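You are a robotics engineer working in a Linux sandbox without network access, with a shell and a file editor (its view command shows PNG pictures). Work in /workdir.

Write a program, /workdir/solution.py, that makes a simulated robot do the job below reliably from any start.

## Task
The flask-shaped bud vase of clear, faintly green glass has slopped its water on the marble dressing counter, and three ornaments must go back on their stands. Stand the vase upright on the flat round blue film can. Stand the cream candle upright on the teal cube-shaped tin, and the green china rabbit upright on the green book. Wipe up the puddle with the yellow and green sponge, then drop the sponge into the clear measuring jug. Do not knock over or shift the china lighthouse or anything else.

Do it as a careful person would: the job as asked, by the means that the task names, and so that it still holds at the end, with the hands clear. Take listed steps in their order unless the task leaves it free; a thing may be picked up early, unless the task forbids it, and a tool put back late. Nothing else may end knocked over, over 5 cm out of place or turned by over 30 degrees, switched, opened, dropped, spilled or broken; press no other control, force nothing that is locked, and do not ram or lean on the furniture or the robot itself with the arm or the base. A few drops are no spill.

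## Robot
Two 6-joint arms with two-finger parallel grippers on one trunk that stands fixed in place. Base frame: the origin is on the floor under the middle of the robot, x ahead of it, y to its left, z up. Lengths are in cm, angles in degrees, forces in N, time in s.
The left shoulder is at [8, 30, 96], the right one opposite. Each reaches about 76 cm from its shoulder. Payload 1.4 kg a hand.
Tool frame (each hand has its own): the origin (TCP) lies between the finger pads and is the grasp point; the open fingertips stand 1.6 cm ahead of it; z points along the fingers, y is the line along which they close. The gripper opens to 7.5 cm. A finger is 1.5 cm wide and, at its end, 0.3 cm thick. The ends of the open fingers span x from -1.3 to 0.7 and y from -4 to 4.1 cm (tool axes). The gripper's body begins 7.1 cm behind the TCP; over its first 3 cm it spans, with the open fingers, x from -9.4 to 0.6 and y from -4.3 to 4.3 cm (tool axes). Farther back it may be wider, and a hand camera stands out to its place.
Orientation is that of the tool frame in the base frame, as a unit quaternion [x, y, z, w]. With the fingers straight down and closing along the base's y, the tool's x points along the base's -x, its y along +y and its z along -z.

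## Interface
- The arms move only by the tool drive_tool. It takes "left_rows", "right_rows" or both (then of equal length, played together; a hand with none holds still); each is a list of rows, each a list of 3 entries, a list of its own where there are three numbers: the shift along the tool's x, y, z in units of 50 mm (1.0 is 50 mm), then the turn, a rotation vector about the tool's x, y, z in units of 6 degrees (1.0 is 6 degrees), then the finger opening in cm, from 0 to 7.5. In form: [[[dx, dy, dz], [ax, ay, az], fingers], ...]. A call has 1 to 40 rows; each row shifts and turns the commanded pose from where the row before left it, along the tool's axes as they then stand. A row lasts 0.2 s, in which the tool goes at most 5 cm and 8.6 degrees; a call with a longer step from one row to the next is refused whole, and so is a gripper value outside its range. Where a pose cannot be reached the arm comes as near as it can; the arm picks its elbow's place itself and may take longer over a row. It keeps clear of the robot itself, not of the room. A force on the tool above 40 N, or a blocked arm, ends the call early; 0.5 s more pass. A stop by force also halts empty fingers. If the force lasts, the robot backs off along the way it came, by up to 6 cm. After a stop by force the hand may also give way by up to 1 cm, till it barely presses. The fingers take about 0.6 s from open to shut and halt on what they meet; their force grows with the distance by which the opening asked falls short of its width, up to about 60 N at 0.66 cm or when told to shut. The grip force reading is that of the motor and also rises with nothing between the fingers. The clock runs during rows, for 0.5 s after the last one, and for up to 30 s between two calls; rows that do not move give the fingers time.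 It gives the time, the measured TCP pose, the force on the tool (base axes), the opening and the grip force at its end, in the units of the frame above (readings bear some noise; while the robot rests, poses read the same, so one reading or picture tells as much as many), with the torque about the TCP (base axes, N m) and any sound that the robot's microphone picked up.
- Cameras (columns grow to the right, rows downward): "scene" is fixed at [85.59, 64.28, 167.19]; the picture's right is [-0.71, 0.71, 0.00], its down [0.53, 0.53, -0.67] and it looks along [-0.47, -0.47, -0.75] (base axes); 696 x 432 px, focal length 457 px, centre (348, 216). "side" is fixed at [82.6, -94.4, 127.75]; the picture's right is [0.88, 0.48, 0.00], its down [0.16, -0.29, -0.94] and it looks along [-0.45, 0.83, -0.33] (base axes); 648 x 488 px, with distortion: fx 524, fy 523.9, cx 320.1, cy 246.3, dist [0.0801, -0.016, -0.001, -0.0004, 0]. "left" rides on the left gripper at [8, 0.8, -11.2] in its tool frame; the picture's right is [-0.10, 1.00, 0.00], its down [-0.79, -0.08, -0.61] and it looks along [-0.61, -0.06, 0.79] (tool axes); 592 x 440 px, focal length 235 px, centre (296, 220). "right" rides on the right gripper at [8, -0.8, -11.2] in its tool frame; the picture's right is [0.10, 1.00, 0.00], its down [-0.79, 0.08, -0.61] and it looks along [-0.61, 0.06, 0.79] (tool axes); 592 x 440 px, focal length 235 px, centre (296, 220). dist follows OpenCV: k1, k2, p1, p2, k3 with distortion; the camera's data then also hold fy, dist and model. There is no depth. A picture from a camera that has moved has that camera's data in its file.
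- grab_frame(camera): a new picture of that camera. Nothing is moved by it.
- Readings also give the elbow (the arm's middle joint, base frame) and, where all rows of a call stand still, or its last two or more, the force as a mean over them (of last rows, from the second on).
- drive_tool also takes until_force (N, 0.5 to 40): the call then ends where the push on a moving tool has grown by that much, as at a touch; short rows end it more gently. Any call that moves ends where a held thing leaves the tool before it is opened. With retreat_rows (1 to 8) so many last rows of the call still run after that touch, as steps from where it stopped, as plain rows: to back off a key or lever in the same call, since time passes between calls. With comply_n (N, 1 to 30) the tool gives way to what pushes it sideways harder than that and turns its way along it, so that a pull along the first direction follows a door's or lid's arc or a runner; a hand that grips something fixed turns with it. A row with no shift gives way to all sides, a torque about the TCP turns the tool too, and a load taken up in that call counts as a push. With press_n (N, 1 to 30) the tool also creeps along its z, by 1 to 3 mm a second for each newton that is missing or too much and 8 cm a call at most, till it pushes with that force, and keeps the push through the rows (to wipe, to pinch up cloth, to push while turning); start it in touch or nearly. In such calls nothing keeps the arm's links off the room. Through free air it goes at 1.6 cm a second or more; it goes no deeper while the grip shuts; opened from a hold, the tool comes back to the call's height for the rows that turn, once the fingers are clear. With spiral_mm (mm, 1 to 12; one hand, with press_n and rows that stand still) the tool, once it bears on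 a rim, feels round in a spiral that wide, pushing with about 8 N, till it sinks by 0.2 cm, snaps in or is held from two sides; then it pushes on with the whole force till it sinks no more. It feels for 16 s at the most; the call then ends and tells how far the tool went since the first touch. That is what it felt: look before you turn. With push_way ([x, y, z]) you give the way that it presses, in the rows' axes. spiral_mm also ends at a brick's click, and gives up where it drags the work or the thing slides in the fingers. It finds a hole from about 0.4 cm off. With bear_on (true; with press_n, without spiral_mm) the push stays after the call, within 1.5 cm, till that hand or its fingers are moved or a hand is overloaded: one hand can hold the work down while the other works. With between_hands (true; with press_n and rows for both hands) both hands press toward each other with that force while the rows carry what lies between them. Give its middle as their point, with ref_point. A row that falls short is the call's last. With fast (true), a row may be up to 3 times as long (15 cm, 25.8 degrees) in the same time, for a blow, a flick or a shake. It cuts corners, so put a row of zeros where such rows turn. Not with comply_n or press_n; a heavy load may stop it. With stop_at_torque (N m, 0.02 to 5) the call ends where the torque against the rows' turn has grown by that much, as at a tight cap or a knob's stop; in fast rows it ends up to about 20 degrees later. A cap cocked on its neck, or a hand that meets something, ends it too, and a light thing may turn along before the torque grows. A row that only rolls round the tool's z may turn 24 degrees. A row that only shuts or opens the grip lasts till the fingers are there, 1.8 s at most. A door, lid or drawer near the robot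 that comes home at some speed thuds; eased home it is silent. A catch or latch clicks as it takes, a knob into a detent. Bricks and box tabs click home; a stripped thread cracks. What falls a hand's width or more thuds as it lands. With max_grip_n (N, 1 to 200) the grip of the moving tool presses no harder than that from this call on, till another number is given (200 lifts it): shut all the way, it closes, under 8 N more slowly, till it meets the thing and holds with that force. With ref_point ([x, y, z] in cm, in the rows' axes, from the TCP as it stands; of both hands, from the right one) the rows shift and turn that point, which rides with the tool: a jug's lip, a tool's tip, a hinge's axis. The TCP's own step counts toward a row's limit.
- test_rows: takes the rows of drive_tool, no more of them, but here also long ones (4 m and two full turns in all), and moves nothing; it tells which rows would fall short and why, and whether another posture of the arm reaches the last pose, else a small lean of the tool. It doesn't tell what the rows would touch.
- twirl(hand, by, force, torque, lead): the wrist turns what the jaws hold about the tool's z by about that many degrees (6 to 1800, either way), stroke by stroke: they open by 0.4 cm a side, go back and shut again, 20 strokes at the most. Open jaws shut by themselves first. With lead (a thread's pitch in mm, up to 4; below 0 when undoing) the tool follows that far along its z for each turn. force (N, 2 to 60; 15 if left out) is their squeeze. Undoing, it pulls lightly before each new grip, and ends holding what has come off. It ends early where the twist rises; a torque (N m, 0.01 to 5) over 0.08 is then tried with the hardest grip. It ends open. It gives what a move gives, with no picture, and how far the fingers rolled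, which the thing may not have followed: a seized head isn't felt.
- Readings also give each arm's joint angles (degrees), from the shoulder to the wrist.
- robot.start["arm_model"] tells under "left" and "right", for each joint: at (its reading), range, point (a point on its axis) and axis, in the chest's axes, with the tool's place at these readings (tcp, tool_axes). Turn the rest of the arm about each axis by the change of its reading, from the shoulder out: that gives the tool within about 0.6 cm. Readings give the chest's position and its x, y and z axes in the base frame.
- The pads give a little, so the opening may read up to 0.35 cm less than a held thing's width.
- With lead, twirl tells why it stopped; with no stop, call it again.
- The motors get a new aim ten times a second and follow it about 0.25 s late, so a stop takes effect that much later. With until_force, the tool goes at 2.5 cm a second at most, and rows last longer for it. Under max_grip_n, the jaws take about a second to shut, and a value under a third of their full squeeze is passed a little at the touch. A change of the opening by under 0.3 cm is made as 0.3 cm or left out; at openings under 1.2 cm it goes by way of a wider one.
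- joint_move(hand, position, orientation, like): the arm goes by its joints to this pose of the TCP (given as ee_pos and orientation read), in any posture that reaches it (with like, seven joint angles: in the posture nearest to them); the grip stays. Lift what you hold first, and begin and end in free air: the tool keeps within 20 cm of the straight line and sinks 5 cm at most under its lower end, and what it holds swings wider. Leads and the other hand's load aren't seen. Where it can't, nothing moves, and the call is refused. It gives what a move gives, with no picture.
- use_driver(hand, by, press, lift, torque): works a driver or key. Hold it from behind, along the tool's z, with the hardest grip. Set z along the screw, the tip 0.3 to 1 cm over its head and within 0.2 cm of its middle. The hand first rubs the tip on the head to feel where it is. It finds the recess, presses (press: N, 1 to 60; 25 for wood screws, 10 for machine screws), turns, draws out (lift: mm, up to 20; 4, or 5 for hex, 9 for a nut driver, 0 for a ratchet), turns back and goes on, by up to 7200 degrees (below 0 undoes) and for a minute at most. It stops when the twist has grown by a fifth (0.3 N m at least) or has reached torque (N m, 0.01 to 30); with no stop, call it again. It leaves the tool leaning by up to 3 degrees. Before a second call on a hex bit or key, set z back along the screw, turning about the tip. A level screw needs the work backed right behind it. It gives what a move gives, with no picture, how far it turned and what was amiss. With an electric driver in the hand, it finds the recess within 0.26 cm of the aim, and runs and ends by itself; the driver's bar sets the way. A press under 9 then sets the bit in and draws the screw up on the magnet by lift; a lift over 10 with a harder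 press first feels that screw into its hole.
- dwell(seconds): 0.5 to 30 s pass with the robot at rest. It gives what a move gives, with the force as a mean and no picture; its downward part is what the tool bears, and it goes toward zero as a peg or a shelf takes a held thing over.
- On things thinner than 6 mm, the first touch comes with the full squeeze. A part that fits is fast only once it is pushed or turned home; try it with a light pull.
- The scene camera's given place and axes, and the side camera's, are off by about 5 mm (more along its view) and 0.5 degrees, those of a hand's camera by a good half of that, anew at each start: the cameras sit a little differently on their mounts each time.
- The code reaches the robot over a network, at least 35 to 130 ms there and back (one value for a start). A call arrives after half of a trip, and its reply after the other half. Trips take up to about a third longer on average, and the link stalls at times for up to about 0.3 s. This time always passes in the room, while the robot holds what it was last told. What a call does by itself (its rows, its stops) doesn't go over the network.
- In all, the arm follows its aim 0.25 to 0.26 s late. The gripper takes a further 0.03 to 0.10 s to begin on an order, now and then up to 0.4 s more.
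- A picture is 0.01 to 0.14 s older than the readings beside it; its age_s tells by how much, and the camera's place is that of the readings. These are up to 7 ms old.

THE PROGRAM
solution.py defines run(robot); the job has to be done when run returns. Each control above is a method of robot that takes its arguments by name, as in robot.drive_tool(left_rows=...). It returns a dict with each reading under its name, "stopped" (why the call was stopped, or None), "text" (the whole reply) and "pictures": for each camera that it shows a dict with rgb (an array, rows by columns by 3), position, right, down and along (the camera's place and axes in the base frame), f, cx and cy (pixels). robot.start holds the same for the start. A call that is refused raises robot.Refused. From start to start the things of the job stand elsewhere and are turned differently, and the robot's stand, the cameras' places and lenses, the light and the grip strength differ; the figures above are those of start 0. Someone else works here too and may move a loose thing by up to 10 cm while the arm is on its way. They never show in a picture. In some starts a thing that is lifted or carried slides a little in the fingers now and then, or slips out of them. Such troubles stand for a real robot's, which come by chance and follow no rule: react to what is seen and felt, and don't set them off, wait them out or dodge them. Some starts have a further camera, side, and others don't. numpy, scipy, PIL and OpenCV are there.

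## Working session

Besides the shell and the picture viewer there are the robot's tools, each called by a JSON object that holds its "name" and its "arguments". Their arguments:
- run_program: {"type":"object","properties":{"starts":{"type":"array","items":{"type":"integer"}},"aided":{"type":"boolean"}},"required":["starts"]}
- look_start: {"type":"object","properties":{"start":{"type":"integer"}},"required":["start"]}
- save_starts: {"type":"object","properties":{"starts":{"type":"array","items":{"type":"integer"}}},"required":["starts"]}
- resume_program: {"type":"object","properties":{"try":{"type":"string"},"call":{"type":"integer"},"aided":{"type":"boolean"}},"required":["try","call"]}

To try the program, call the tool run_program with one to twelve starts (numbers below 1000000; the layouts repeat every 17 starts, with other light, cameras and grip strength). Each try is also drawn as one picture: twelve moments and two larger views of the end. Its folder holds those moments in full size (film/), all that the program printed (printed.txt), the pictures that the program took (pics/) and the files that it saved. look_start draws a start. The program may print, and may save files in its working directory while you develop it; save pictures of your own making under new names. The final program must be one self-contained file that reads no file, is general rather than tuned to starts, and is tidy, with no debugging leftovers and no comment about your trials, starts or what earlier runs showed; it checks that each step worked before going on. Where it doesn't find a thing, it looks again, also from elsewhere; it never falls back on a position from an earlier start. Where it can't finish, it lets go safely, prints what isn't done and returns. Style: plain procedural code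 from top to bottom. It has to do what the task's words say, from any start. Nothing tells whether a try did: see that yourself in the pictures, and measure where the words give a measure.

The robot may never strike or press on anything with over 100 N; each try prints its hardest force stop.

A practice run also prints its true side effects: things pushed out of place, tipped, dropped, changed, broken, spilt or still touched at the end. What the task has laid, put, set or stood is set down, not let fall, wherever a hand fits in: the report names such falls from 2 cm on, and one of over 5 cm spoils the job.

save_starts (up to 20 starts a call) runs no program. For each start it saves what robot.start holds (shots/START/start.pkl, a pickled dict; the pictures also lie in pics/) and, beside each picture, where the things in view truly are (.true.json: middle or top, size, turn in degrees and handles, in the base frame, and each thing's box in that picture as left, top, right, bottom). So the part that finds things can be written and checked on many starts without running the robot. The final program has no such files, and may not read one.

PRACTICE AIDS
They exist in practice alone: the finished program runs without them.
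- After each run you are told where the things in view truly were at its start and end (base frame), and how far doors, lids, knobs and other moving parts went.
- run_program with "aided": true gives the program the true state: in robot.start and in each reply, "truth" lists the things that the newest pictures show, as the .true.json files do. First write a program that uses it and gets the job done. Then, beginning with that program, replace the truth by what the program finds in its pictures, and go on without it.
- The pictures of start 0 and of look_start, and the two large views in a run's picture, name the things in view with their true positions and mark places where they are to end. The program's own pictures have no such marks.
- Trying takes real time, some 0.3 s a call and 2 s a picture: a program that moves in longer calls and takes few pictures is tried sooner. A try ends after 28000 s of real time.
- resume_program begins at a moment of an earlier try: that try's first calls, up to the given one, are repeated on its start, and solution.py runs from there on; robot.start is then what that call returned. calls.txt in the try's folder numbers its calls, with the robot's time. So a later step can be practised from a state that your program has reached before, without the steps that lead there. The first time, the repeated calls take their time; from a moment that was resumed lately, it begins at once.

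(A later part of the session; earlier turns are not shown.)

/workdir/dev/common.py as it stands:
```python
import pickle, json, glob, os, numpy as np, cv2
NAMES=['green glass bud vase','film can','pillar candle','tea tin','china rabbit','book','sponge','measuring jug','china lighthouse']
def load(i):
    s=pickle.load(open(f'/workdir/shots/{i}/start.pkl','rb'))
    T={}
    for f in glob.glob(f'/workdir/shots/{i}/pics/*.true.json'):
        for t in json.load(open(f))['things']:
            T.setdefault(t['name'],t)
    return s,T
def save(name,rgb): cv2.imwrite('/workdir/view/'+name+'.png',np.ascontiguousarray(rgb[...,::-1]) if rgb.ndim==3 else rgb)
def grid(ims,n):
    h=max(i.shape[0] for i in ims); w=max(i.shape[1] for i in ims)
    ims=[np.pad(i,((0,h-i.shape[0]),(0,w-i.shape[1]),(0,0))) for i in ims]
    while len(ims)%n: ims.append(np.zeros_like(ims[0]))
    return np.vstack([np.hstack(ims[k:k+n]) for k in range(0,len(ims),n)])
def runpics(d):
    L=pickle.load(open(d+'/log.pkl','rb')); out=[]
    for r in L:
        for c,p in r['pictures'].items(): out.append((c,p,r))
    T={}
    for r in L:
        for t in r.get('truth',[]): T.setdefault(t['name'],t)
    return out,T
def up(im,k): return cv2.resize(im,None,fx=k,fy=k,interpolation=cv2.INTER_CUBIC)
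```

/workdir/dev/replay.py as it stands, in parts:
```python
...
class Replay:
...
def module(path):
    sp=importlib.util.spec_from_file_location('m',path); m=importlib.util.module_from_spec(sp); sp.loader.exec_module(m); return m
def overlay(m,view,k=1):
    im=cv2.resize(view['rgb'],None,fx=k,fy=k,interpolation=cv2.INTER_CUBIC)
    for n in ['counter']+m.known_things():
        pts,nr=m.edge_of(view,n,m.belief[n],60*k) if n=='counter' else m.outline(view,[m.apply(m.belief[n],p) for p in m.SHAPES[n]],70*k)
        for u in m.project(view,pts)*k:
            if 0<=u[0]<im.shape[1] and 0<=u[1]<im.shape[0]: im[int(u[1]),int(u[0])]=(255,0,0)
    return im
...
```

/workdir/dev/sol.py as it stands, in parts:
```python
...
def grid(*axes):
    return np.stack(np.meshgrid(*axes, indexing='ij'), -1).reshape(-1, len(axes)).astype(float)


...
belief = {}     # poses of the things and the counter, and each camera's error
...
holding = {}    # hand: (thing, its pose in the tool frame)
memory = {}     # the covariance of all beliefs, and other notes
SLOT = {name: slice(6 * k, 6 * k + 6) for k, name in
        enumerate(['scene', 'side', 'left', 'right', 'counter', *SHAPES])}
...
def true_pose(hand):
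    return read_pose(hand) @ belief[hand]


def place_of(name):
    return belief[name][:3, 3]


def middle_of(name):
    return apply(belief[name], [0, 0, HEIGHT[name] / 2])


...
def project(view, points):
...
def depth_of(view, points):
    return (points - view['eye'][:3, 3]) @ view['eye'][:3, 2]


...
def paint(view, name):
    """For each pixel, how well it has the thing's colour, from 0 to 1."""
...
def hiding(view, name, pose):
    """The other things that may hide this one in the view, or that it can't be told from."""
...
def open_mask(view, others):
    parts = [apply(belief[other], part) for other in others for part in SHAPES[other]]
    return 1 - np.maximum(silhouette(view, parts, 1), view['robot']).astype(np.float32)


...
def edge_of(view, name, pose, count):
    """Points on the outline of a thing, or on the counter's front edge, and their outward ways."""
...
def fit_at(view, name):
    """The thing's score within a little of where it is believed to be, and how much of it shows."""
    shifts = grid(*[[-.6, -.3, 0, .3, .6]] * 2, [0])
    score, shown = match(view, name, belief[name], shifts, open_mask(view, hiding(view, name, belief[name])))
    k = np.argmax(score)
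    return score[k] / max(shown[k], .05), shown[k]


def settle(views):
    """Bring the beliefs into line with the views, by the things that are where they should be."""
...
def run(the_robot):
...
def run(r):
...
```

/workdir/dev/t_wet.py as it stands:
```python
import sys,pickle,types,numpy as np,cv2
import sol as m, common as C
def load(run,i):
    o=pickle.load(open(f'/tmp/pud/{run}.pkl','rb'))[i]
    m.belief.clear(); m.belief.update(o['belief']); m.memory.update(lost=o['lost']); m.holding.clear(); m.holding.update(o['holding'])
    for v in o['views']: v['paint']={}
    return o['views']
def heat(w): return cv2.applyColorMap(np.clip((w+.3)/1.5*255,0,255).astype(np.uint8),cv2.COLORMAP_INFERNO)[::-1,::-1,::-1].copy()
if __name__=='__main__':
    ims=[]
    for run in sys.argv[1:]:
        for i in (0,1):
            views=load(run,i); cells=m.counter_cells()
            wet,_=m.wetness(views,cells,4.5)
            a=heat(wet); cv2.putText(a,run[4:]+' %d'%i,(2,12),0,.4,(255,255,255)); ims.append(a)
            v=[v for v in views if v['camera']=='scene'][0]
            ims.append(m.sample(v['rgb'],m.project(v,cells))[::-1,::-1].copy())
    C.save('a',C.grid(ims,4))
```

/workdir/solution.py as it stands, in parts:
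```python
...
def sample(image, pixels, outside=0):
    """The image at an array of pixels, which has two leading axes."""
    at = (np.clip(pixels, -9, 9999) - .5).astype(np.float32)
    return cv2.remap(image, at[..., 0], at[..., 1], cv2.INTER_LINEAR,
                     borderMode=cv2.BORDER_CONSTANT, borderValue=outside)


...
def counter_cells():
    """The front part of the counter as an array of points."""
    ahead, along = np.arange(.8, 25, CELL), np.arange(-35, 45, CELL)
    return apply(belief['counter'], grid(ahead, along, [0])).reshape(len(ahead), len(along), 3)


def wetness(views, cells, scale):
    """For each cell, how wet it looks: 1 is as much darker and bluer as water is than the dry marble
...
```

View /workdir/view/a.png

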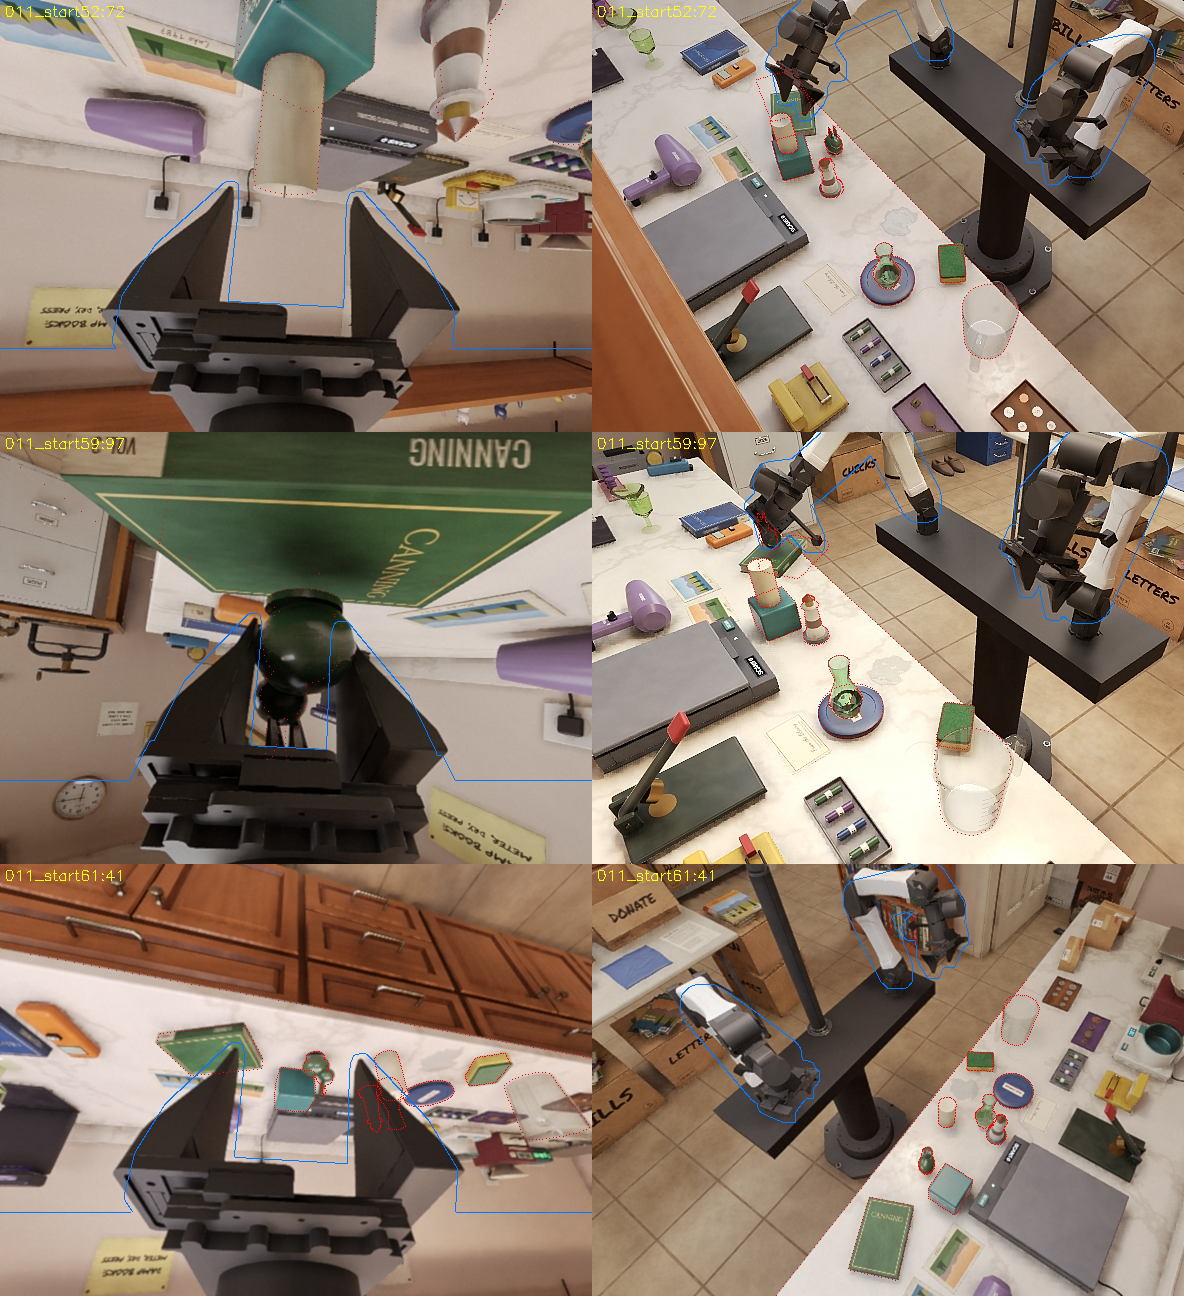

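```bash
cd /workdir/dev; cat > snap.py <<'EOF'
"""snap.py RUN:call ..  stores the state at the start of the look that ends at this call in /tmp/snap/RUN_call.pkl"""
import sys,os,copy
from replay import *
from multiprocessing import Pool
os.makedirs('/tmp/snap',exist_ok=True)
def one(a):
    run,*ks=a.split(':'); ks=[int(k) for k in ks]
    m=module(f'/workdir/runs/{run}/solution.py'); log=pickle.load(open(f'/workdir/runs/{run}/log.pkl','rb'))
    g=m.grab
    def grab(cams):
        views=g(cams); k=len(m._LOG)-1
        if k in ks: pickle.dump(dict(views=views,belief=m.belief,memory=m.memory,holding=m.holding,mount=m.mount,reading=m.reading,true=m._TRUE),open(f'/tmp/snap/{run}_{k}.pkl','wb'))
        return views
    m.grab=grab
    try: m.run(Replay(log,max(ks)))
    except Stop: pass
def restore(m,name):
    o=pickle.load(open(f'/tmp/snap/{name}.pkl','rb'))
    for k in ('belief','memory','holding','mount','reading'): getattr(m,k).clear(); getattr(m,k).update(o[k])
    m._TRUE.clear(); m._TRUE.update(o['true']); return o['views']
if __name__=='__main__':
    with Pool(2) as p: p.map(one,sys.argv[1:],1)
EOF
python snap.py 011_start52:72 011_start59:94:97 011_start50:25 011_start62:69:81 011_start61:150 011_start56:152 >/dev/null
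cat > t.py <<'EOF'
from snap import *
import sol as m
from scipy.spatial.transform import Rotation as R
np.set_printoptions(suppress=True,precision=2,linewidth=200)
def hb(h): return np.r_[m.belief[h][:3,3],np.degrees(R.from_matrix(m.belief[h][:3,:3]).as_rotvec())]
views=restore(m,'011_start52_72'); m.settle(views)
print([(v['camera'],np.round(m.fit_at(v,'book'),2)) for v in views])
ims=[overlay(m,views[0])]
views=restore(m,'011_start59_94'); print('prior',hb('right'),np.sqrt(np.diag(m.memory['cover'])[m.SLOT['right']])*[1,1,1,57,57,57])
ims.append(overlay(m,views[0]))
n0=m.nudge
def nudge(c,v):
    n0(c,v); print(hb('right'),(m.true_pose('right')@m.holding['right'][1])[:3,3],m.place_of('book'))
    if len(ims)==2: ims.append(overlay(m,views[0]))
m.nudge=nudge; m.settle(views); ims.append(overlay(m,views[0]))
print(m._TRUE['china rabbit'],m._TRUE['book'])
C.save('a',C.grid(ims,2))
EOF
python t.py
```

```text
[('right', array([0., 0.])), ('scene', array([-0.07,  0.83], dtype=float32))]
prior [-0.11  0.16 -0.53 -3.18 -2.15  5.32] [0.5  0.5  0.5  1.38 1.39 1.39]
[-1.11 -0.96 -0.89 -2.19 -2.12  4.82] [ 45.7  -52.37  88.45] [ 46.55 -51.76  80.98]
[-1.03 -1.42 -0.77 -2.85 -5.67  4.59] [ 45.42 -52.76  88.43] [ 46.72 -51.76  80.98]
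[-1.19 -1.33 -0.59 -1.92 -5.1   5.02] [ 45.57 -52.93  88.4 ] [ 46.71 -51.75  80.98]
[-1.29 -1.24 -0.52 -1.61 -4.72  4.79] [ 45.69 -52.98  88.41] [ 46.69 -51.73  80.98]
[-1.28 -1.26 -0.51 -1.54 -4.62  4.97] [ 45.66 -52.98  88.39] [ 46.66 -51.73  80.99]
[-1.29 -1.27 -0.49 -1.55 -4.55  4.96] [ 45.66 -53.    88.38] [ 46.65 -51.72  80.99]
[-1.28 -1.28 -0.5  -1.56 -4.54  5.  ] [ 45.65 -52.99  88.39] [ 46.65 -51.72  80.99]
{'name': 'china rabbit', 'centre': [45.1, -51.0, 93.8], 'size': [5.4, 6.7, 10.0], 'yaw': -27.0, 'tilt': 8, 'foot_top_z': [88.2, 99.4]} {'name': 'book', 'centre': [46.7, -50.8, 82.3], 'size': [12.5, 18.0, 2.5], 'yaw': -52.0, 'tilt': 0, 'foot_top_z': [81.0, 83.5]}
```

View /workdir/view/a.png

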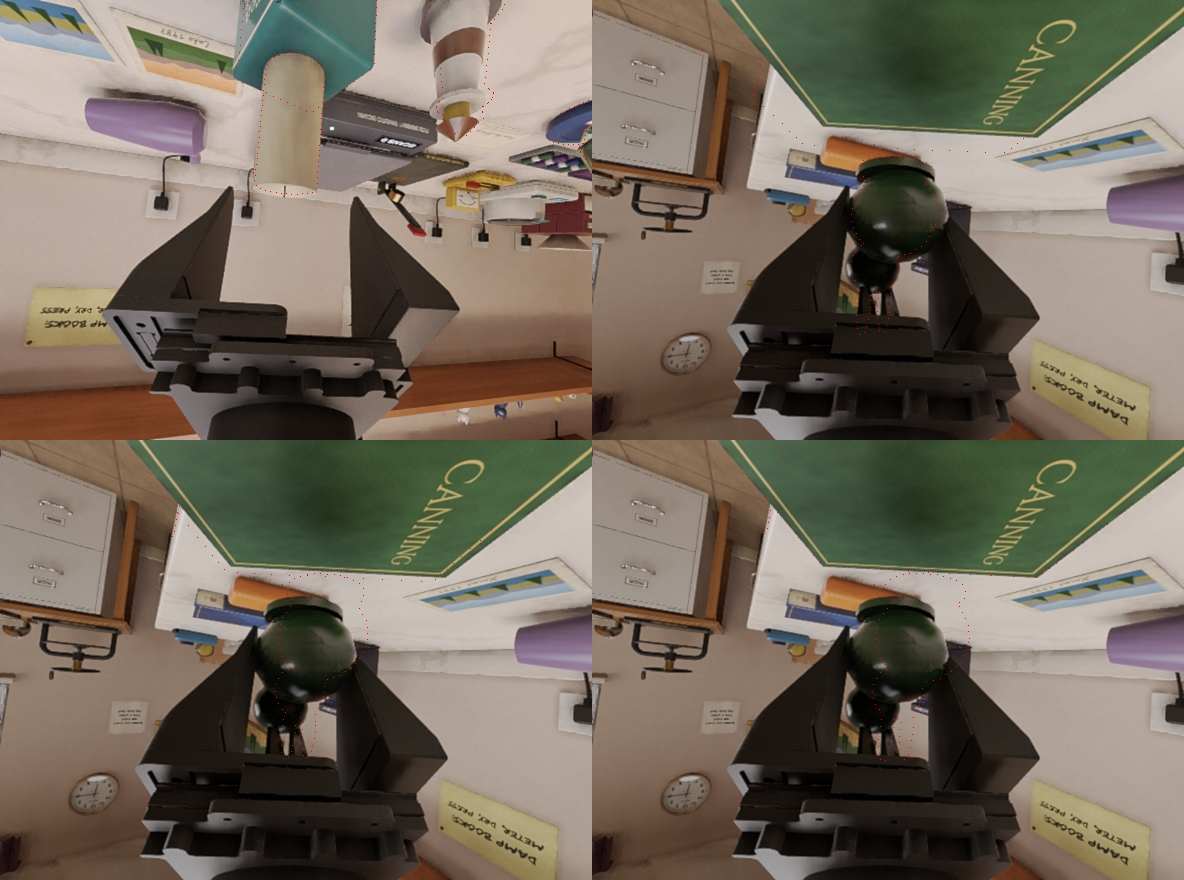

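```bash
cd /workdir/dev; cat > crop2.py <<'EOF'
"""crop2.py SNAP:thing .. crops with paint and mask after settle, with the current src build"""
from snap import *
import sol as m
ims=[]
def crop(v,name,label):
    c=m.project(v,m.middle_of(name)); d=m.depth_of(v,m.middle_of(name)); r=min(300,12*v['f']/max(d,1))
    if m.fit_at(v,name)[1]<.02: return
    M=np.array([[100/r,0,100-c[0]*100/r],[0,100/r,100-c[1]*100/r]])
    a=cv2.warpAffine(v['rgb'],M,(200,200),flags=cv2.INTER_CUBIC)
    om=m.open_mask(v,m.hiding(v,name,m.belief[name]))
    p=np.dstack([m.paint(v,name)*255,m.paint(v,name)*255,(1-om)*160]).astype(np.uint8) if name!='jug' else v['rgb']
    b=cv2.warpAffine(p,M,(200,200))
    pts,_=m.edge_of(v,name,m.belief[name],90)
    for u in m.project(v,pts)@M[:,:2].T+M[:,2]:
        if 0<=u[0]<200 and 0<=u[1]<200: cv2.circle(b,(int(u[0]),int(u[1])),1,(255,0,0),-1)
    cv2.putText(a,'%s %s %.2f/%.2f'%(label,v['camera'][:2],*m.fit_at(v,name)),(2,12),0,.42,(255,0,255))
    ims.append(np.vstack([a,b]))
for a in sys.argv[1:]:
    s,name=a.split(':'); views=restore(m,s)
    for v in views: v['paint']={}
    m.settle(views)
    for v in views: crop(v,name,s[9:])
C.save('a',C.grid(ims,6))
EOF
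python crop2.py 011_start52_72:book 011_start59_97:book 011_start50_25:candle 011_start62_69:tin 011_start62_81:book 011_start62_81:tin 011_start61_150:candle
```

```text
(no output)
```

View /workdir/view/a.png

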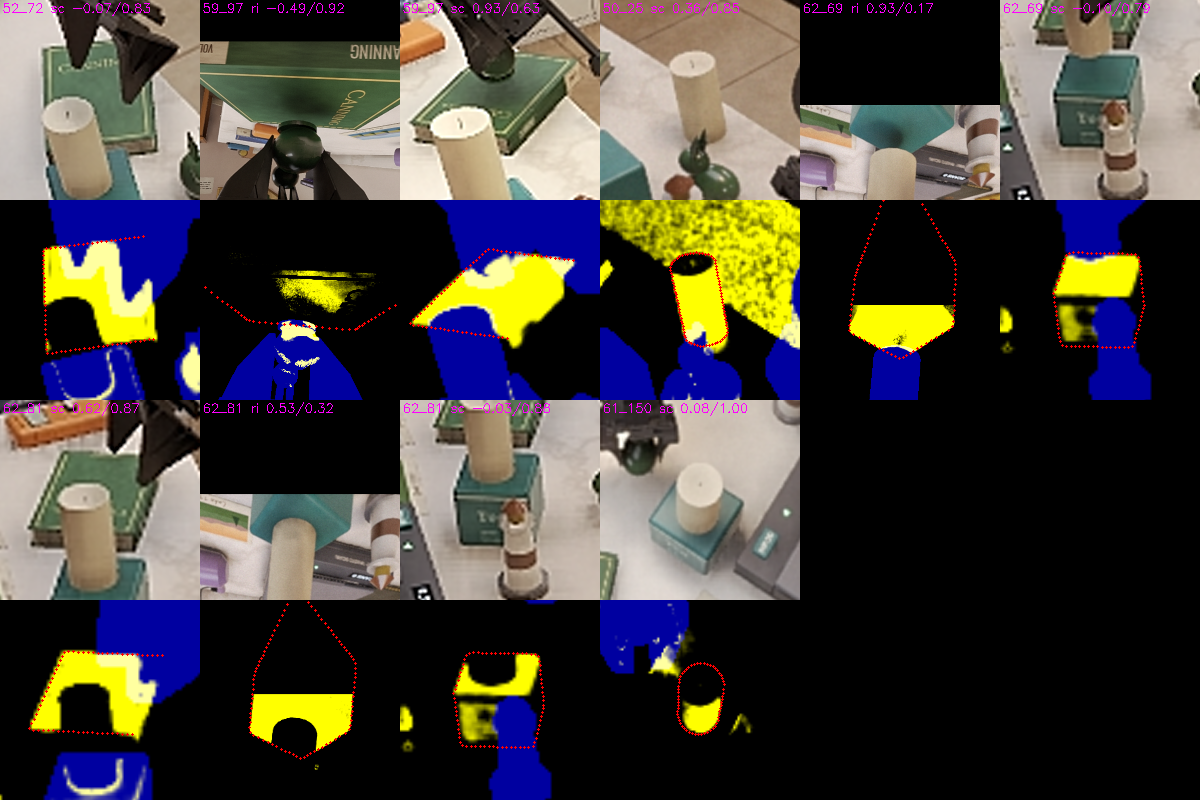

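```bash
cd /workdir/dev; cat > t.py <<'EOF'
from snap import *
from t_wet import heat
run=sys.argv[1]; m=module(f'/workdir/runs/{run}/solution.py'); log=pickle.load(open(f'/workdir/runs/{run}/log.pkl','rb'))
w0=m.water_left; ims=[]
def wl(views,puddle):
    out=w0(views,puddle); cells=m.counter_cells(); j=int(np.nonzero(puddle)[1].mean()); cut=lambda a:cv2.resize(a[:80,j-50:j+50][::-1,::-1].copy(),None,fx=3,fy=3)
    a=heat(m.wetness(views,cells,2.5)[0])[::-1,::-1].copy(); a[puddle&~(cv2.erode(puddle.astype(np.uint8),np.ones((3,3)))>0)]=(0,255,0); a[out[0]]=(0,255,255)
    ims.append(cut(a))
    for v in views[:3]: ims.append(cut(m.sample(v['rgb'],m.project(v,cells))))
    return out
m.water_left=wl
try: m.run(Replay(log,int(sys.argv[2])))
except Stop: pass
C.save('a',C.grid(ims,4))
EOF
cp t.py t_left.py; python t.py 011_start56 175 >/dev/null
```

```text
(no output)
```

View /workdir/view/a.png

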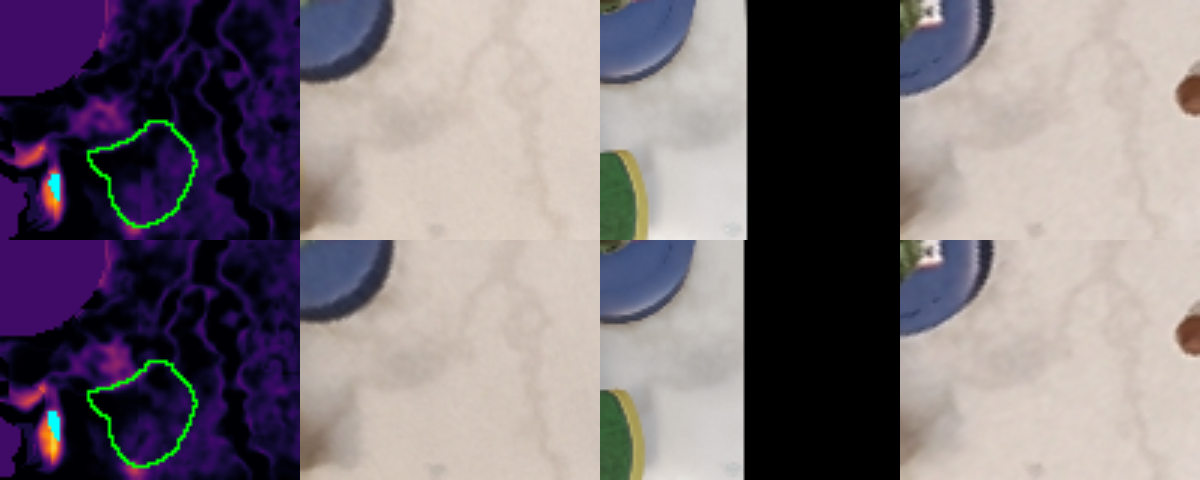

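```bash
cd /workdir && ls && ls dev src runs 2>/dev/null | head -100 && wc -l src/*.py && cat src/a_shapes.py
```

```text
dev
pics
runs
shots
solution.py
src
start0
view
dev:
build.sh
calib.py
common.py
crop.py
crop2.py
dump.py
events.py
exp.py
final.py
fit0.py
gather.py
gather2.py
geo.py
good.pkl
keep.pkl
kin.py
lay.py
models.py
raw.py
rect.py
replay.py
rp2.py
snap.py
sol.py
stats.py
stats2.pkl
sub.py
summ.py
t.py
t_left.py
t_plan.py
t_pud.py
t_rect.py
t_scene.py
t_survey.py
t_wet.py
tail.py
viz.py

runs:
003_start0
004_start0
005_start1
005_start10
005_start15
005_start2
005_start3
005_start7
006_start0
007_start0
007_start1
007_start10
007_start2
008_start1
009_start0
009_start1
009_start10
009_start2
010_start37
010_start38
010_start39
010_start40
010_start41
010_start42
010_start43
010_start45
010_start46
010_start47
010_start48
010_start49
011_start50
011_start51
011_start52
011_start53
011_start54
011_start55
011_start56
011_start57
011_start58
011_start59
011_start61
011_start62

src:
a_shapes.py
b_see.py
c_move.py
d_job.py
  133 src/a_shapes.py
  598 src/b_see.py
  234 src/c_move.py
  479 src/d_job.py
 1444 total
"""Stand three ornaments on their stands, wipe up the puddle, drop the sponge in the jug.

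Lengths are in cm. A pose is a 4 x 4 matrix; a thing's own origin is the middle of its foot.
The things are found by fitting the outlines of their known shapes to the pictures. The same
fit tells where each camera truly is, and so how far a hand lies from where its motors say.
"""
import cv2
import numpy as np
from scipy.spatial.transform import Rotation

# ---------------------------------------------------------------- geometry

SIDE = {'left': 1, 'right': -1}
UP = np.array([0., 0., 1.])


def make_pose(place=(0, 0, 0), turn=(0, 0, 0)):
    pose = np.eye(4)
    pose[:3, :3] = Rotation.from_rotvec(turn).as_matrix()
    pose[:3, 3] = place
    return pose


def tool_pose(place, heading, tilt):
    """Fingers tilted from straight down toward the heading, closing on a level line."""
    pose = make_pose(place)
    pose[:3, :3] = Rotation.from_euler('ZY', [heading, 180 - tilt], degrees=True).as_matrix()
    return pose


def shifted(pose, by):
    moved = pose + np.zeros(np.shape(by)[:-1] + (1, 1))
    moved[..., :3, 3] += by
    return moved


def apply(pose, points):
    return np.asarray(points, float) @ pose[:3, :3].T + pose[:3, 3]


def turn_between(a, b):
    """The rotation vector from pose a to pose b, in a's axes."""
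    return Rotation.from_matrix(a[:3, :3].T @ b[:3, :3]).as_rotvec()


def between(a, b, step=2.0, turn_step=5.0):
    """Poses on the straight way from a (left out) to b."""
    shift, turn = b[:3, 3] - a[:3, 3], turn_between(a, b)
    n = int(max(1, np.ceil(np.linalg.norm(shift) / step),
                np.ceil(np.degrees(np.linalg.norm(turn)) / turn_step)))
    return [shifted(a @ make_pose(turn=turn * k / n), shift * k / n) for k in range(1, n + 1)]


def grid(*axes):
    return np.stack(np.meshgrid(*axes, indexing='ij'), -1).reshape(-1, len(axes)).astype(float)


def ring(z, radius, n=28):
    angle = np.arange(n) * 2 * np.pi / n
    return np.c_[radius * np.cos(angle), radius * np.sin(angle), np.full(n, z)]


def lathe(*profile):
    """A round body through the (height, radius) pairs, as convex parts."""
    return [np.vstack([ring(*a), ring(*b)]) for a, b in zip(profile, profile[1:])]


def egg(middle, radii):
    rings = [ring(np.sin(t), np.cos(t), 18) for t in np.radians(np.arange(-80, 81, 20))]
    return [np.vstack(rings) * radii + middle]


def block(size, rounding):
    corners, half = grid([-1, 1], [-1, 1], [-1, 1]), np.array(size) / 2
    ways = grid([0, 1], [0, 1], [0, 1])[1:]
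    return [np.vstack([corners * (half - rounding * (1 - w / np.linalg.norm(w))) for w in ways])
            + [0, 0, half[2]]]


# ---------------------------------------------------------------- the things of the job

COUNTER_Z = 81.0
COUNTER_THICKNESS = 3.0
SHAPES = {
    'book': block((12.5, 18, 2.5), .05),
    'can': lathe((0, 6.45), (1.9, 6.52)),
    'tin': block((8.95, 8.95, 8), .55),
    'sponge': block((9, 6, 3.2), .35),
    'rabbit': (lathe((0, 2.2), (.4, 2.2)) + egg((0, 0, 2.7), (2.9, 2.35, 2.5))
               + egg((1.8, 0, 6), (1.8, 1.5, 1.6))
               + egg((1.4, .7, 8.4), (.4, .4, 1.7)) + egg((1.4, -.7, 8.4), (.4, .4, 1.7))),
    'vase': lathe((0, 2.5), (3, 3.3), (8.5, 1.35), (13, 2)),
    'candle': lathe((0, 2.6), (10, 2.6)),
    'lighthouse': lathe((0, 3), (1.2, 3), (1.3, 2.1), (9.2, 1.4), (9.6, 2), (9.7, 1),
                        (11.2, 1.4), (12.7, .1)),
    'jug': lathe((0, 5), (14.5, 5.9)),
}
HEIGHT = {name: np.vstack(parts)[:, 2].max() for name, parts in SHAPES.items()}
GIRTH = {name: np.abs(np.vstack(parts)[:, :2]).max(0).min() for name, parts in SHAPES.items()}
# The book is known by its cover, and the white lighthouse by its brown band, lamp and roof.
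PAINTED = dict(SHAPES, book=[block((12.5, 18, .25), .05)[0] + [0, 0, 2.25]],
               lighthouse=lathe((4.2, 1.85), (5.6, 1.7)) + lathe((9.7, 1), (11.1, 1), (11.2, 1.4), (12.7, .1)))
GREEN = ('book', 'sponge', 'rabbit', 'vase')
GLASS = ('vase', 'jug')
# The turn, in degrees, after which a thing looks the same again.
PERIOD = {'book': 180, 'tin': 90, 'sponge': 180, 'rabbit': 360}
# Colours, with the marble as white: ranges of hue, of saturation and of log brightness.
PAINTS = {
    'book': [((190, 262), (.13, 2), (-2.5, -.25))],
    'can': [((75, 140), (.12, 2), (-2.5, 0))],
    'tin': [((160, 197), (.14, 2), (-2.5, 0))],
    'sponge': [((200, 296), (.3, 3), (-2.5, 0))],
    'rabbit': [((195, 280), (.08, 2), (-3, -.55))],
    'vase': [((200, 268), (.07, .6), (-1.1, .3))],
    'candle': [((268, 309), (.045, .36), (-.85, .3))],
    'lighthouse': [((275, 340), (.22, 2), (-1.8, -.1))],
}

OPEN = 7.5
# An open finger's outline as its own camera sees it, in the tool frame, from its inner face.
FINGER_EDGE = np.array([[-5.44, 0, -5.5], [-1.13, 0, .8], [-.24, 0, 1.6], [.41, .03, 1.6], [.5, .3, 1.6],
                        [.6, .66, -1], [.6, 1.23, -2.5], [.6, 1.88, -4]])


def hand_parts(opening):
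    """The fingers, the gripper's body and its barrel, as convex parts in the tool frame."""
    root = [[.7, 0, 0], [.6, 0, -6.8], [.6, 1.9, -6.4], [-1.5, 2.7, -6.8], [-5.5, 2.7, -6.8], [-8, 0, -6.8]]
    finger = np.vstack([FINGER_EDGE, root]) + [0, opening / 2, 0]
    body = grid([-9.4, .8], [-4.3, 4.3], [-10.1, -6.6])
    barrel = lathe((-19, 2.9), (-10, 2.9))[0] - [4.4, 0, 0]
    return [finger, finger * [1, -1, 1], body, barrel]
```

```bash
cd /workdir && sed -n 1,330p src/b_see.py
```

```text
# ---------------------------------------------------------------- what is known

robot = None
reading = {}    # the newest readings
belief = {}     # poses of the things and the counter, and each camera's error
mount = {}      # how far a hand camera sits off its nominal place, in the tool frame
holding = {}    # hand: (thing, its pose in the tool frame)
memory = {}     # the covariance of all beliefs, and other notes
SLOT = {name: slice(6 * k, 6 * k + 6) for k, name in
        enumerate(['scene', 'side', 'left', 'right', 'counter', *SHAPES])}


def doubt(name, shift, turn, afresh=False):
    """Widen a belief by these standard deviations (cm, degrees)."""
    cover, slot = memory['cover'], SLOT[name]
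    if afresh:
        cover[slot, :] = cover[:, slot] = 0
    spread = np.r_[np.broadcast_to(shift, 3), np.radians(np.broadcast_to(turn, 3))]
    cover[slot, slot] += np.diag(spread ** 2 + 1e-9)


def doubt_hand(hand, way):
    """A hand's error changes as it goes this far, but its shift stays small."""
    shift, first = min(.04 + .015 * way, .5), SLOT[hand].start
    kept = np.sqrt(1 - (shift / .8) ** 2)
    belief[hand][:3, 3] *= kept
    memory['cover'][first:first + 3] *= kept
    memory['cover'][:, first:first + 3] *= kept
    doubt(hand, shift, min(.15 + .04 * way, 1.5))


def begin(the_robot):
    global robot
    robot = the_robot
    for store in (reading, belief, mount, holding, memory):
        store.clear()
    reading.update(robot.start)
    memory.update(cover=np.eye(6 * len(SLOT)), white={}, usual={}, lost=set(), wet=[],
                  opening=dict.fromkeys(SIDE, OPEN))
    for camera in ('scene', 'side', 'left', 'right'):
        belief[camera] = np.eye(4)
        doubt(camera, .6, 4 if camera in SIDE else .5, afresh=True)


def read_pose(hand):
    turn = Rotation.from_quat(reading[hand + '_orientation']).as_rotvec()
    return make_pose(reading[hand + '_ee_pos'], turn)


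def true_pose(hand):
    return read_pose(hand) @ belief[hand]


def place_of(name):
    return belief[name][:3, 3]


def middle_of(name):
    return apply(belief[name], [0, 0, HEIGHT[name] / 2])


def known_things():
    return [name for name in SHAPES if name in belief]


# ---------------------------------------------------------------- pictures

def project(view, points):
    local = (points - view['eye'][:3, 3]) @ view['eye'][:3, :3]
    depth = np.maximum(local[..., 2], .01)
    x, y = local[..., 0] / depth, local[..., 1] / depth
    if 'dist' in view:
        k1, k2, p1, p2, k3 = view['dist']
        r2 = np.minimum(x * x + y * y, 1.5)
        gain = 1 + r2 * (k1 + r2 * (k2 + r2 * k3))
        x, y = (x * gain + 2 * p1 * x * y + p2 * (r2 + 2 * x * x),
                y * gain + 2 * p2 * x * y + p1 * (r2 + 2 * y * y))
    return np.stack([view['cx'] + view['f'] * x, view['cy'] + view.get('fy', view['f']) * y], -1)


def depth_of(view, points):
    return (points - view['eye'][:3, 3]) @ view['eye'][:3, 2]


def sample(image, pixels, outside=0):
    """The image at an array of pixels, which has two leading axes."""
    at = (np.clip(pixels, -9, 9999) - .5).astype(np.float32)
    return cv2.remap(image, at[..., 0], at[..., 1], cv2.INTER_LINEAR,
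                     borderMode=cv2.BORDER_CONSTANT, borderValue=outside)


def silhouette(view, parts, grow=0):
    mask = np.zeros(view['rgb'].shape[:2], np.uint8)
    for part in parts:
        part = part[depth_of(view, part) > .3]
        if len(part) > 2:
            hull = cv2.convexHull(np.clip(project(view, part) - .5, -2e4, 2e4).astype(np.float32))
            cv2.fillConvexPoly(mask, np.round(hull * 8).astype(np.int32), 1, 8, 3)
    return cv2.dilate(mask, np.ones((2 * grow + 1,) * 2, np.uint8))


def outline(view, parts, count):
    """About so many points on the outline of the parts, and their outward ways in the picture."""
    if min(depth_of(view, part).min() for part in parts) < 1:
        return np.zeros((0, 3)), np.zeros((0, 2))
    pixels = [project(view, part).astype(np.float32) for part in parts]
    step = max(1.5, cv2.arcLength(cv2.convexHull(np.vstack(pixels)), True) / count)
    hulls = [cv2.convexHull(p, returnPoints=False)[:, 0] for p in pixels]
    points, normals = [], []
    for part, flat, hull in zip(parts, pixels, hulls):
        loop = np.r_[hull, hull[0]]
        sides = np.diff(flat[loop], axis=0)
        lengths = np.hypot(*sides.T) + 1e-9
        run = np.r_[0, np.cumsum(lengths)]
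        at = np.arange(step / 2, run[-1], step)
        k = np.searchsorted(run, at) - 1
        share = ((at - run[k]) / lengths[k])[:, None]
        points.append(part[loop[k]] * (1 - share) + part[loop[k + 1]] * share)
        normals.append(sides[k, ::-1] * [1, -1] / lengths[k, None])
    points, normals = np.vstack(points), np.vstack(normals)
    beside = project(view, points) + normals
    keep = np.ones(len(points), bool)
    for flat, hull in zip(pixels, hulls):
        corners = flat[hull]
        outward = (np.roll(corners, -1, 0) - corners)[:, ::-1] * [1, -1]
        keep &= (beside @ outward.T - (corners * outward).sum(1)).max(1) > 0
    return points[keep], normals[keep]


def aim(view):
    """Set the view's camera to where it is now believed to have been."""
    view['pivot'] = view['read'] @ belief[view['camera']]
    view['eye'] = view['pivot'] @ view['seat']


def robot_mask(view):
    parts = []
    for hand in SIDE:
        tool = true_pose(hand)
        parts += [apply(tool, part) for part in hand_parts(reading[hand + '_width'])]
        if hand != view['camera']:
            joints = [apply(tool, [8, 0, -11.5]), apply(tool, [-8, 0, -16]), apply(tool, [-4.4, 0, -24]),
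                      reading[hand + '_elbow'], [8, 30 * SIDE[hand], 96]]
            parts += [np.vstack(egg(a, r) + egg(b, 4.5)) for a, b, r in zip(joints, joints[1:], (2, 5, 4.5, 4.5))]
    mask = silhouette(view, parts, 4)
    if view['camera'] in SIDE:
        mask[int(view['cy'] + .55 * view['f']):] = 1
    return mask


def make_view(camera, picture):
    """A picture with its camera, its colours relative to the marble, and the robot masked out."""
    eye = make_pose(picture['position'])
    eye[:3, :3] = np.c_[picture['right'], picture['down'], picture['along']]
    view = dict(picture, camera=camera, read=eye, seat=np.eye(4), paint={})
    if camera in SIDE:
        view['read'] = read_pose(camera)
        view['seat'] = shifted(np.linalg.inv(view['read']) @ eye, mount.get(camera, np.zeros(3)))
    aim(view)
    view['robot'] = robot_mask(view)
    log = np.log(cv2.GaussianBlur(picture['rgb'].astype(np.float32), (0, 0), .6) + 6)
    colour = np.dstack([log[..., 0] - log[..., 1], log[..., 2] - log[..., 1], log.mean(2)])
    front = place_of('counter')[0] if 'counter' in belief else 42
    top = grid(np.arange(2, 24) + front, np.arange(-60, 61), [COUNTER_Z])
    pixels = project(view, top[depth_of(view, top) > 2])[None]
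    marble = sample(colour, pixels)[sample(view['robot'], pixels, 1) == 0] if pixels.size else []
    if len(marble) > 60:
        marble = marble[marble[:, 2] >= np.median(marble[:, 2])]
        memory['white'][camera] = np.median(marble, 0)
    view['colour'] = colour - memory['white'].get(camera, np.percentile(colour, 80, axis=(0, 1)))
    view['colour'] = view['colour'].astype(np.float32)
    return view


def paint(view, name):
    """For each pixel, how well it has the thing's colour, from 0 to 1."""
    if name not in view['paint']:
        red, blue, light = view['colour'].transpose(2, 0, 1)
        hue, saturation = np.degrees(np.arctan2(blue, red)) % 360, np.hypot(red, blue)
        if name == 'counter':
            match = np.clip(2 - saturation / .08, 0, 1) * np.clip((light + .75) / .2, 0, 1)
        else:
            match = np.zeros_like(hue)
            for ranges in PAINTS[name]:
                softness = (12, .6 * ranges[1][0], .2)
                fits = [np.clip(np.minimum(value - low, high - value) / soft + .5, 0, 1) for
                        value, (low, high), soft in zip((hue, saturation, light), ranges, softness)]
                match = np.maximum(match, np.prod(fits, 0))
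        view['paint'][name] = match.astype(np.float32)
    return view['paint'][name]


def hiding(view, name, pose):
    """The other things that may hide this one in the view, or that it can't be told from."""
    eye, others = view['eye'][:2, 3], []
    for other in known_things():
        rise = place_of(other)[2] - pose[2, 3]
        nearer = np.linalg.norm(place_of(other)[:2] - eye) < np.linalg.norm(pose[:2, 3] - eye)
        in_front = name == 'counter' or rise > 1 or nearer and rise + HEIGHT[other] > 1 and other != 'book'
        alike = name in GLASS and other not in GLASS or name in GREEN and other in GREEN
        if other != name and other not in memory['lost'] and (in_front or alike):
            others.append(other)
    return others


def open_mask(view, others):
    parts = [apply(belief[other], part) for other in others for part in SHAPES[other]]
    return 1 - np.maximum(silhouette(view, parts, 1), view['robot']).astype(np.float32)


# ---------------------------------------------------------------- finding things

def edge_of(view, name, pose, count):
    """Points on the outline of a thing, or on the counter's front edge, and their outward ways."""
    if name != 'counter':
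        points, normals = outline(view, [apply(pose, part) for part in PAINTED[name]], count)
        if name == 'book':      # the long side that faces the camera may be the green spine
            across = apply(np.linalg.inv(pose), np.vstack([view['eye'][:3, 3], points]))[:, 0]
            sure = (across[1:] * np.sign(across[0]) < GIRTH[name] - .2) | (abs(across[0]) < GIRTH[name])
            return points[sure], normals[sure]
        return points, normals
    drop = COUNTER_THICKNESS if view['eye'][0, 3] < pose[0, 3] else 0
    points = apply(pose, grid([0], np.linspace(-70, 70, 2 * count), [-drop]))
    points = points[depth_of(view, points) > 4]
    along = project(view, points + pose[:3, 1]) - project(view, points)
    return points, along[:, ::-1] * [1, -1] / np.linalg.norm(along, axis=1, keepdims=True)


def match(view, name, pose, shifts, visible, gap=.5):
    """How well the thing fits the picture at each shift of the pose, and how much of it shows.

    Its colour should lie just inside its outline and in its core, and not just outside.
    """
    points, normals = edge_of(view, name, pose, 48)
    count = len(points)
    if count < 8:
        return np.zeros(len(shifts)), np.zeros(len(shifts))
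    across = normals @ view['eye'][:3, :2].T
    across *= np.maximum(gap, 1.2 * depth_of(view, points) / view['f'])[:, None]
    core = points - 3 * across
    if name not in ('counter', 'jug'):
        core = apply(pose, np.vstack([(p[::max(1, len(p) // 7)] + p.mean(0)) / 2 for p in PAINTED[name]]))
    pixels = project(view, np.vstack([points - across, points + across, core]) + shifts[:, None])
    seen = np.split(sample(visible, pixels), [count, 2 * count], 1)
    if name == 'jug':
        return glass_match(view, pixels[:, :count], pixels[:, count:2 * count], seen[0] * seen[1])
    inner, outer, core = np.split(sample(paint(view, name), pixels), [count, 2 * count], 1)
    score = (.6 * (seen[0] * (1.5 * inner - .5)).mean(1) + .4 * (seen[2] * (1.5 * core - .5)).mean(1)
             - (seen[1] * outer).mean(1))
    return score, .6 * seen[0].mean(1) + .4 * seen[2].mean(1)


def glass_match(view, inner, outer, seen):
    """Clear glass shows as a slight dimming of whatever lies behind it."""
    change = sample(view['colour'], inner) - sample(view['colour'], outer)
    dimming, tint = -change[..., 2], np.hypot(change[..., 0], change[..., 1])
    fits = np.clip(dimming / .06, -.5, 1) * np.clip((.45 - np.abs(dimming)) / .15, 0, 1)
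    fits = fits * np.clip((.12 - tint) / .05, 0, 1)
    return (seen * fits).mean(1), seen.mean(1)


def free_spots(name, spots):
    """Those of the places where the thing could stand: on the counter and not in another thing."""
    free = spots[:, 0] > place_of('counter')[0] + 1
    for other in known_things():
        if other != name and abs(place_of(other)[2] - spots[0, 2]) < 1:
            free &= np.linalg.norm(spots - place_of(other), axis=1) > GIRTH[name] + GIRTH[other] - 1
    return free


def search(name, views, middle, reach, step=1.0, turns=None):
    """The best pose of the thing around the middle in all views together, its score, how much shows."""
    if turns is None:
        turns = np.radians(np.arange(0, PERIOD.get(name, 1), 45 if name == 'rabbit' else 15))
    spots = grid(*(np.arange(-r, r + step / 2, step) for r in reach), [0])
    if step >= 1 and name != 'counter':
        spots = spots[free_spots(name, spots + middle[:3, 3])]
    if step >= 1 and name in PAINTS and len(spots):
        centres = (spots + apply(middle, PAINTED[name][len(PAINTED[name]) // 3].mean(0)))[None]
        hints = [sample(cv2.blur(paint(v, name), (9, 9)), project(v, centres))[0] for v in views]
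        spots = spots[np.max(hints, 0) > .1]
    best = (-9, middle, 0)
    tiles = np.round(spots / 9)
    for tile in np.unique(tiles, axis=0):
        near = spots[(tiles == tile).all(1)]
        base = shifted(middle, near.mean(0))
        masks = [open_mask(view, hiding(view, name, base)) for view in views]
        for turn in turns:
            pose = base.copy()
            pose[:3, :3] = make_pose(turn=UP * turn)[:3, :3] @ base[:3, :3]
            score, shown = np.sum([match(view, name, pose, near - near.mean(0), mask, .3 + .35 * step)
                                   for view, mask in zip(views, masks)], 0)
            k = np.argmax(score)
            if score[k] > best[0]:
                best = (score[k], shifted(pose, near[k] - near.mean(0)), shown[k])
    if step >= 1 and best[0] > -9:
        turns = np.radians(np.arange(-2, 3) * (12 if name == 'rabbit' else 4)) if name in PERIOD else [0]
        return search(name, views, best[1], np.minimum(reach, 1.2), .3, turns)
    return best[1], best[0] / max(best[2], .5), best[2]


def search_counter(name, views):
    return search(name, views, make_pose(place_of('counter') + [17, 0, 0]), (16, 68))


def register(view):
    """A first rough fix of a hand camera: the error that brings the known things into place."""
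    slot = SLOT[view['camera']]
    cover = memory['cover'][slot, slot] + np.diag([.1] * 3 + [1e-4] * 3)
    root, draw = np.linalg.cholesky(cover), np.random.default_rng(0)
    names = [name for name in known_things() if name != 'jug' and not carried(name)]
    masks = {name: open_mask(view, hiding(view, name, belief[name])) for name in names}
    axes, pivot = view['pivot'][:3, :3], view['pivot'][:3, 3]
    best = np.zeros(6)
    for spread in (1.2, .5, .2):
        tries = np.vstack([best, best + spread * draw.standard_normal((900, 6))])
        errors = tries @ root.T
        score = -.025 * (tries ** 2).sum(1)
        for name in names:
            shifts = errors[:, :3] @ axes.T + np.cross(errors[:, 3:] @ axes.T, middle_of(name) - pivot)
            score += np.maximum(match(view, name, belief[name], -shifts, masks[name], .8)[0], 0)
        best = tries[np.argmax(score)]
    return root @ best


def edge_offsets(view, name, reach):
    """Outline points, their outward ways, and how far out the edge truly lies, in pixels."""
    points, normals = edge_of(view, name, belief[name], 70)
    if not len(points):
        return points, normals, np.zeros(0), np.zeros(0)
```

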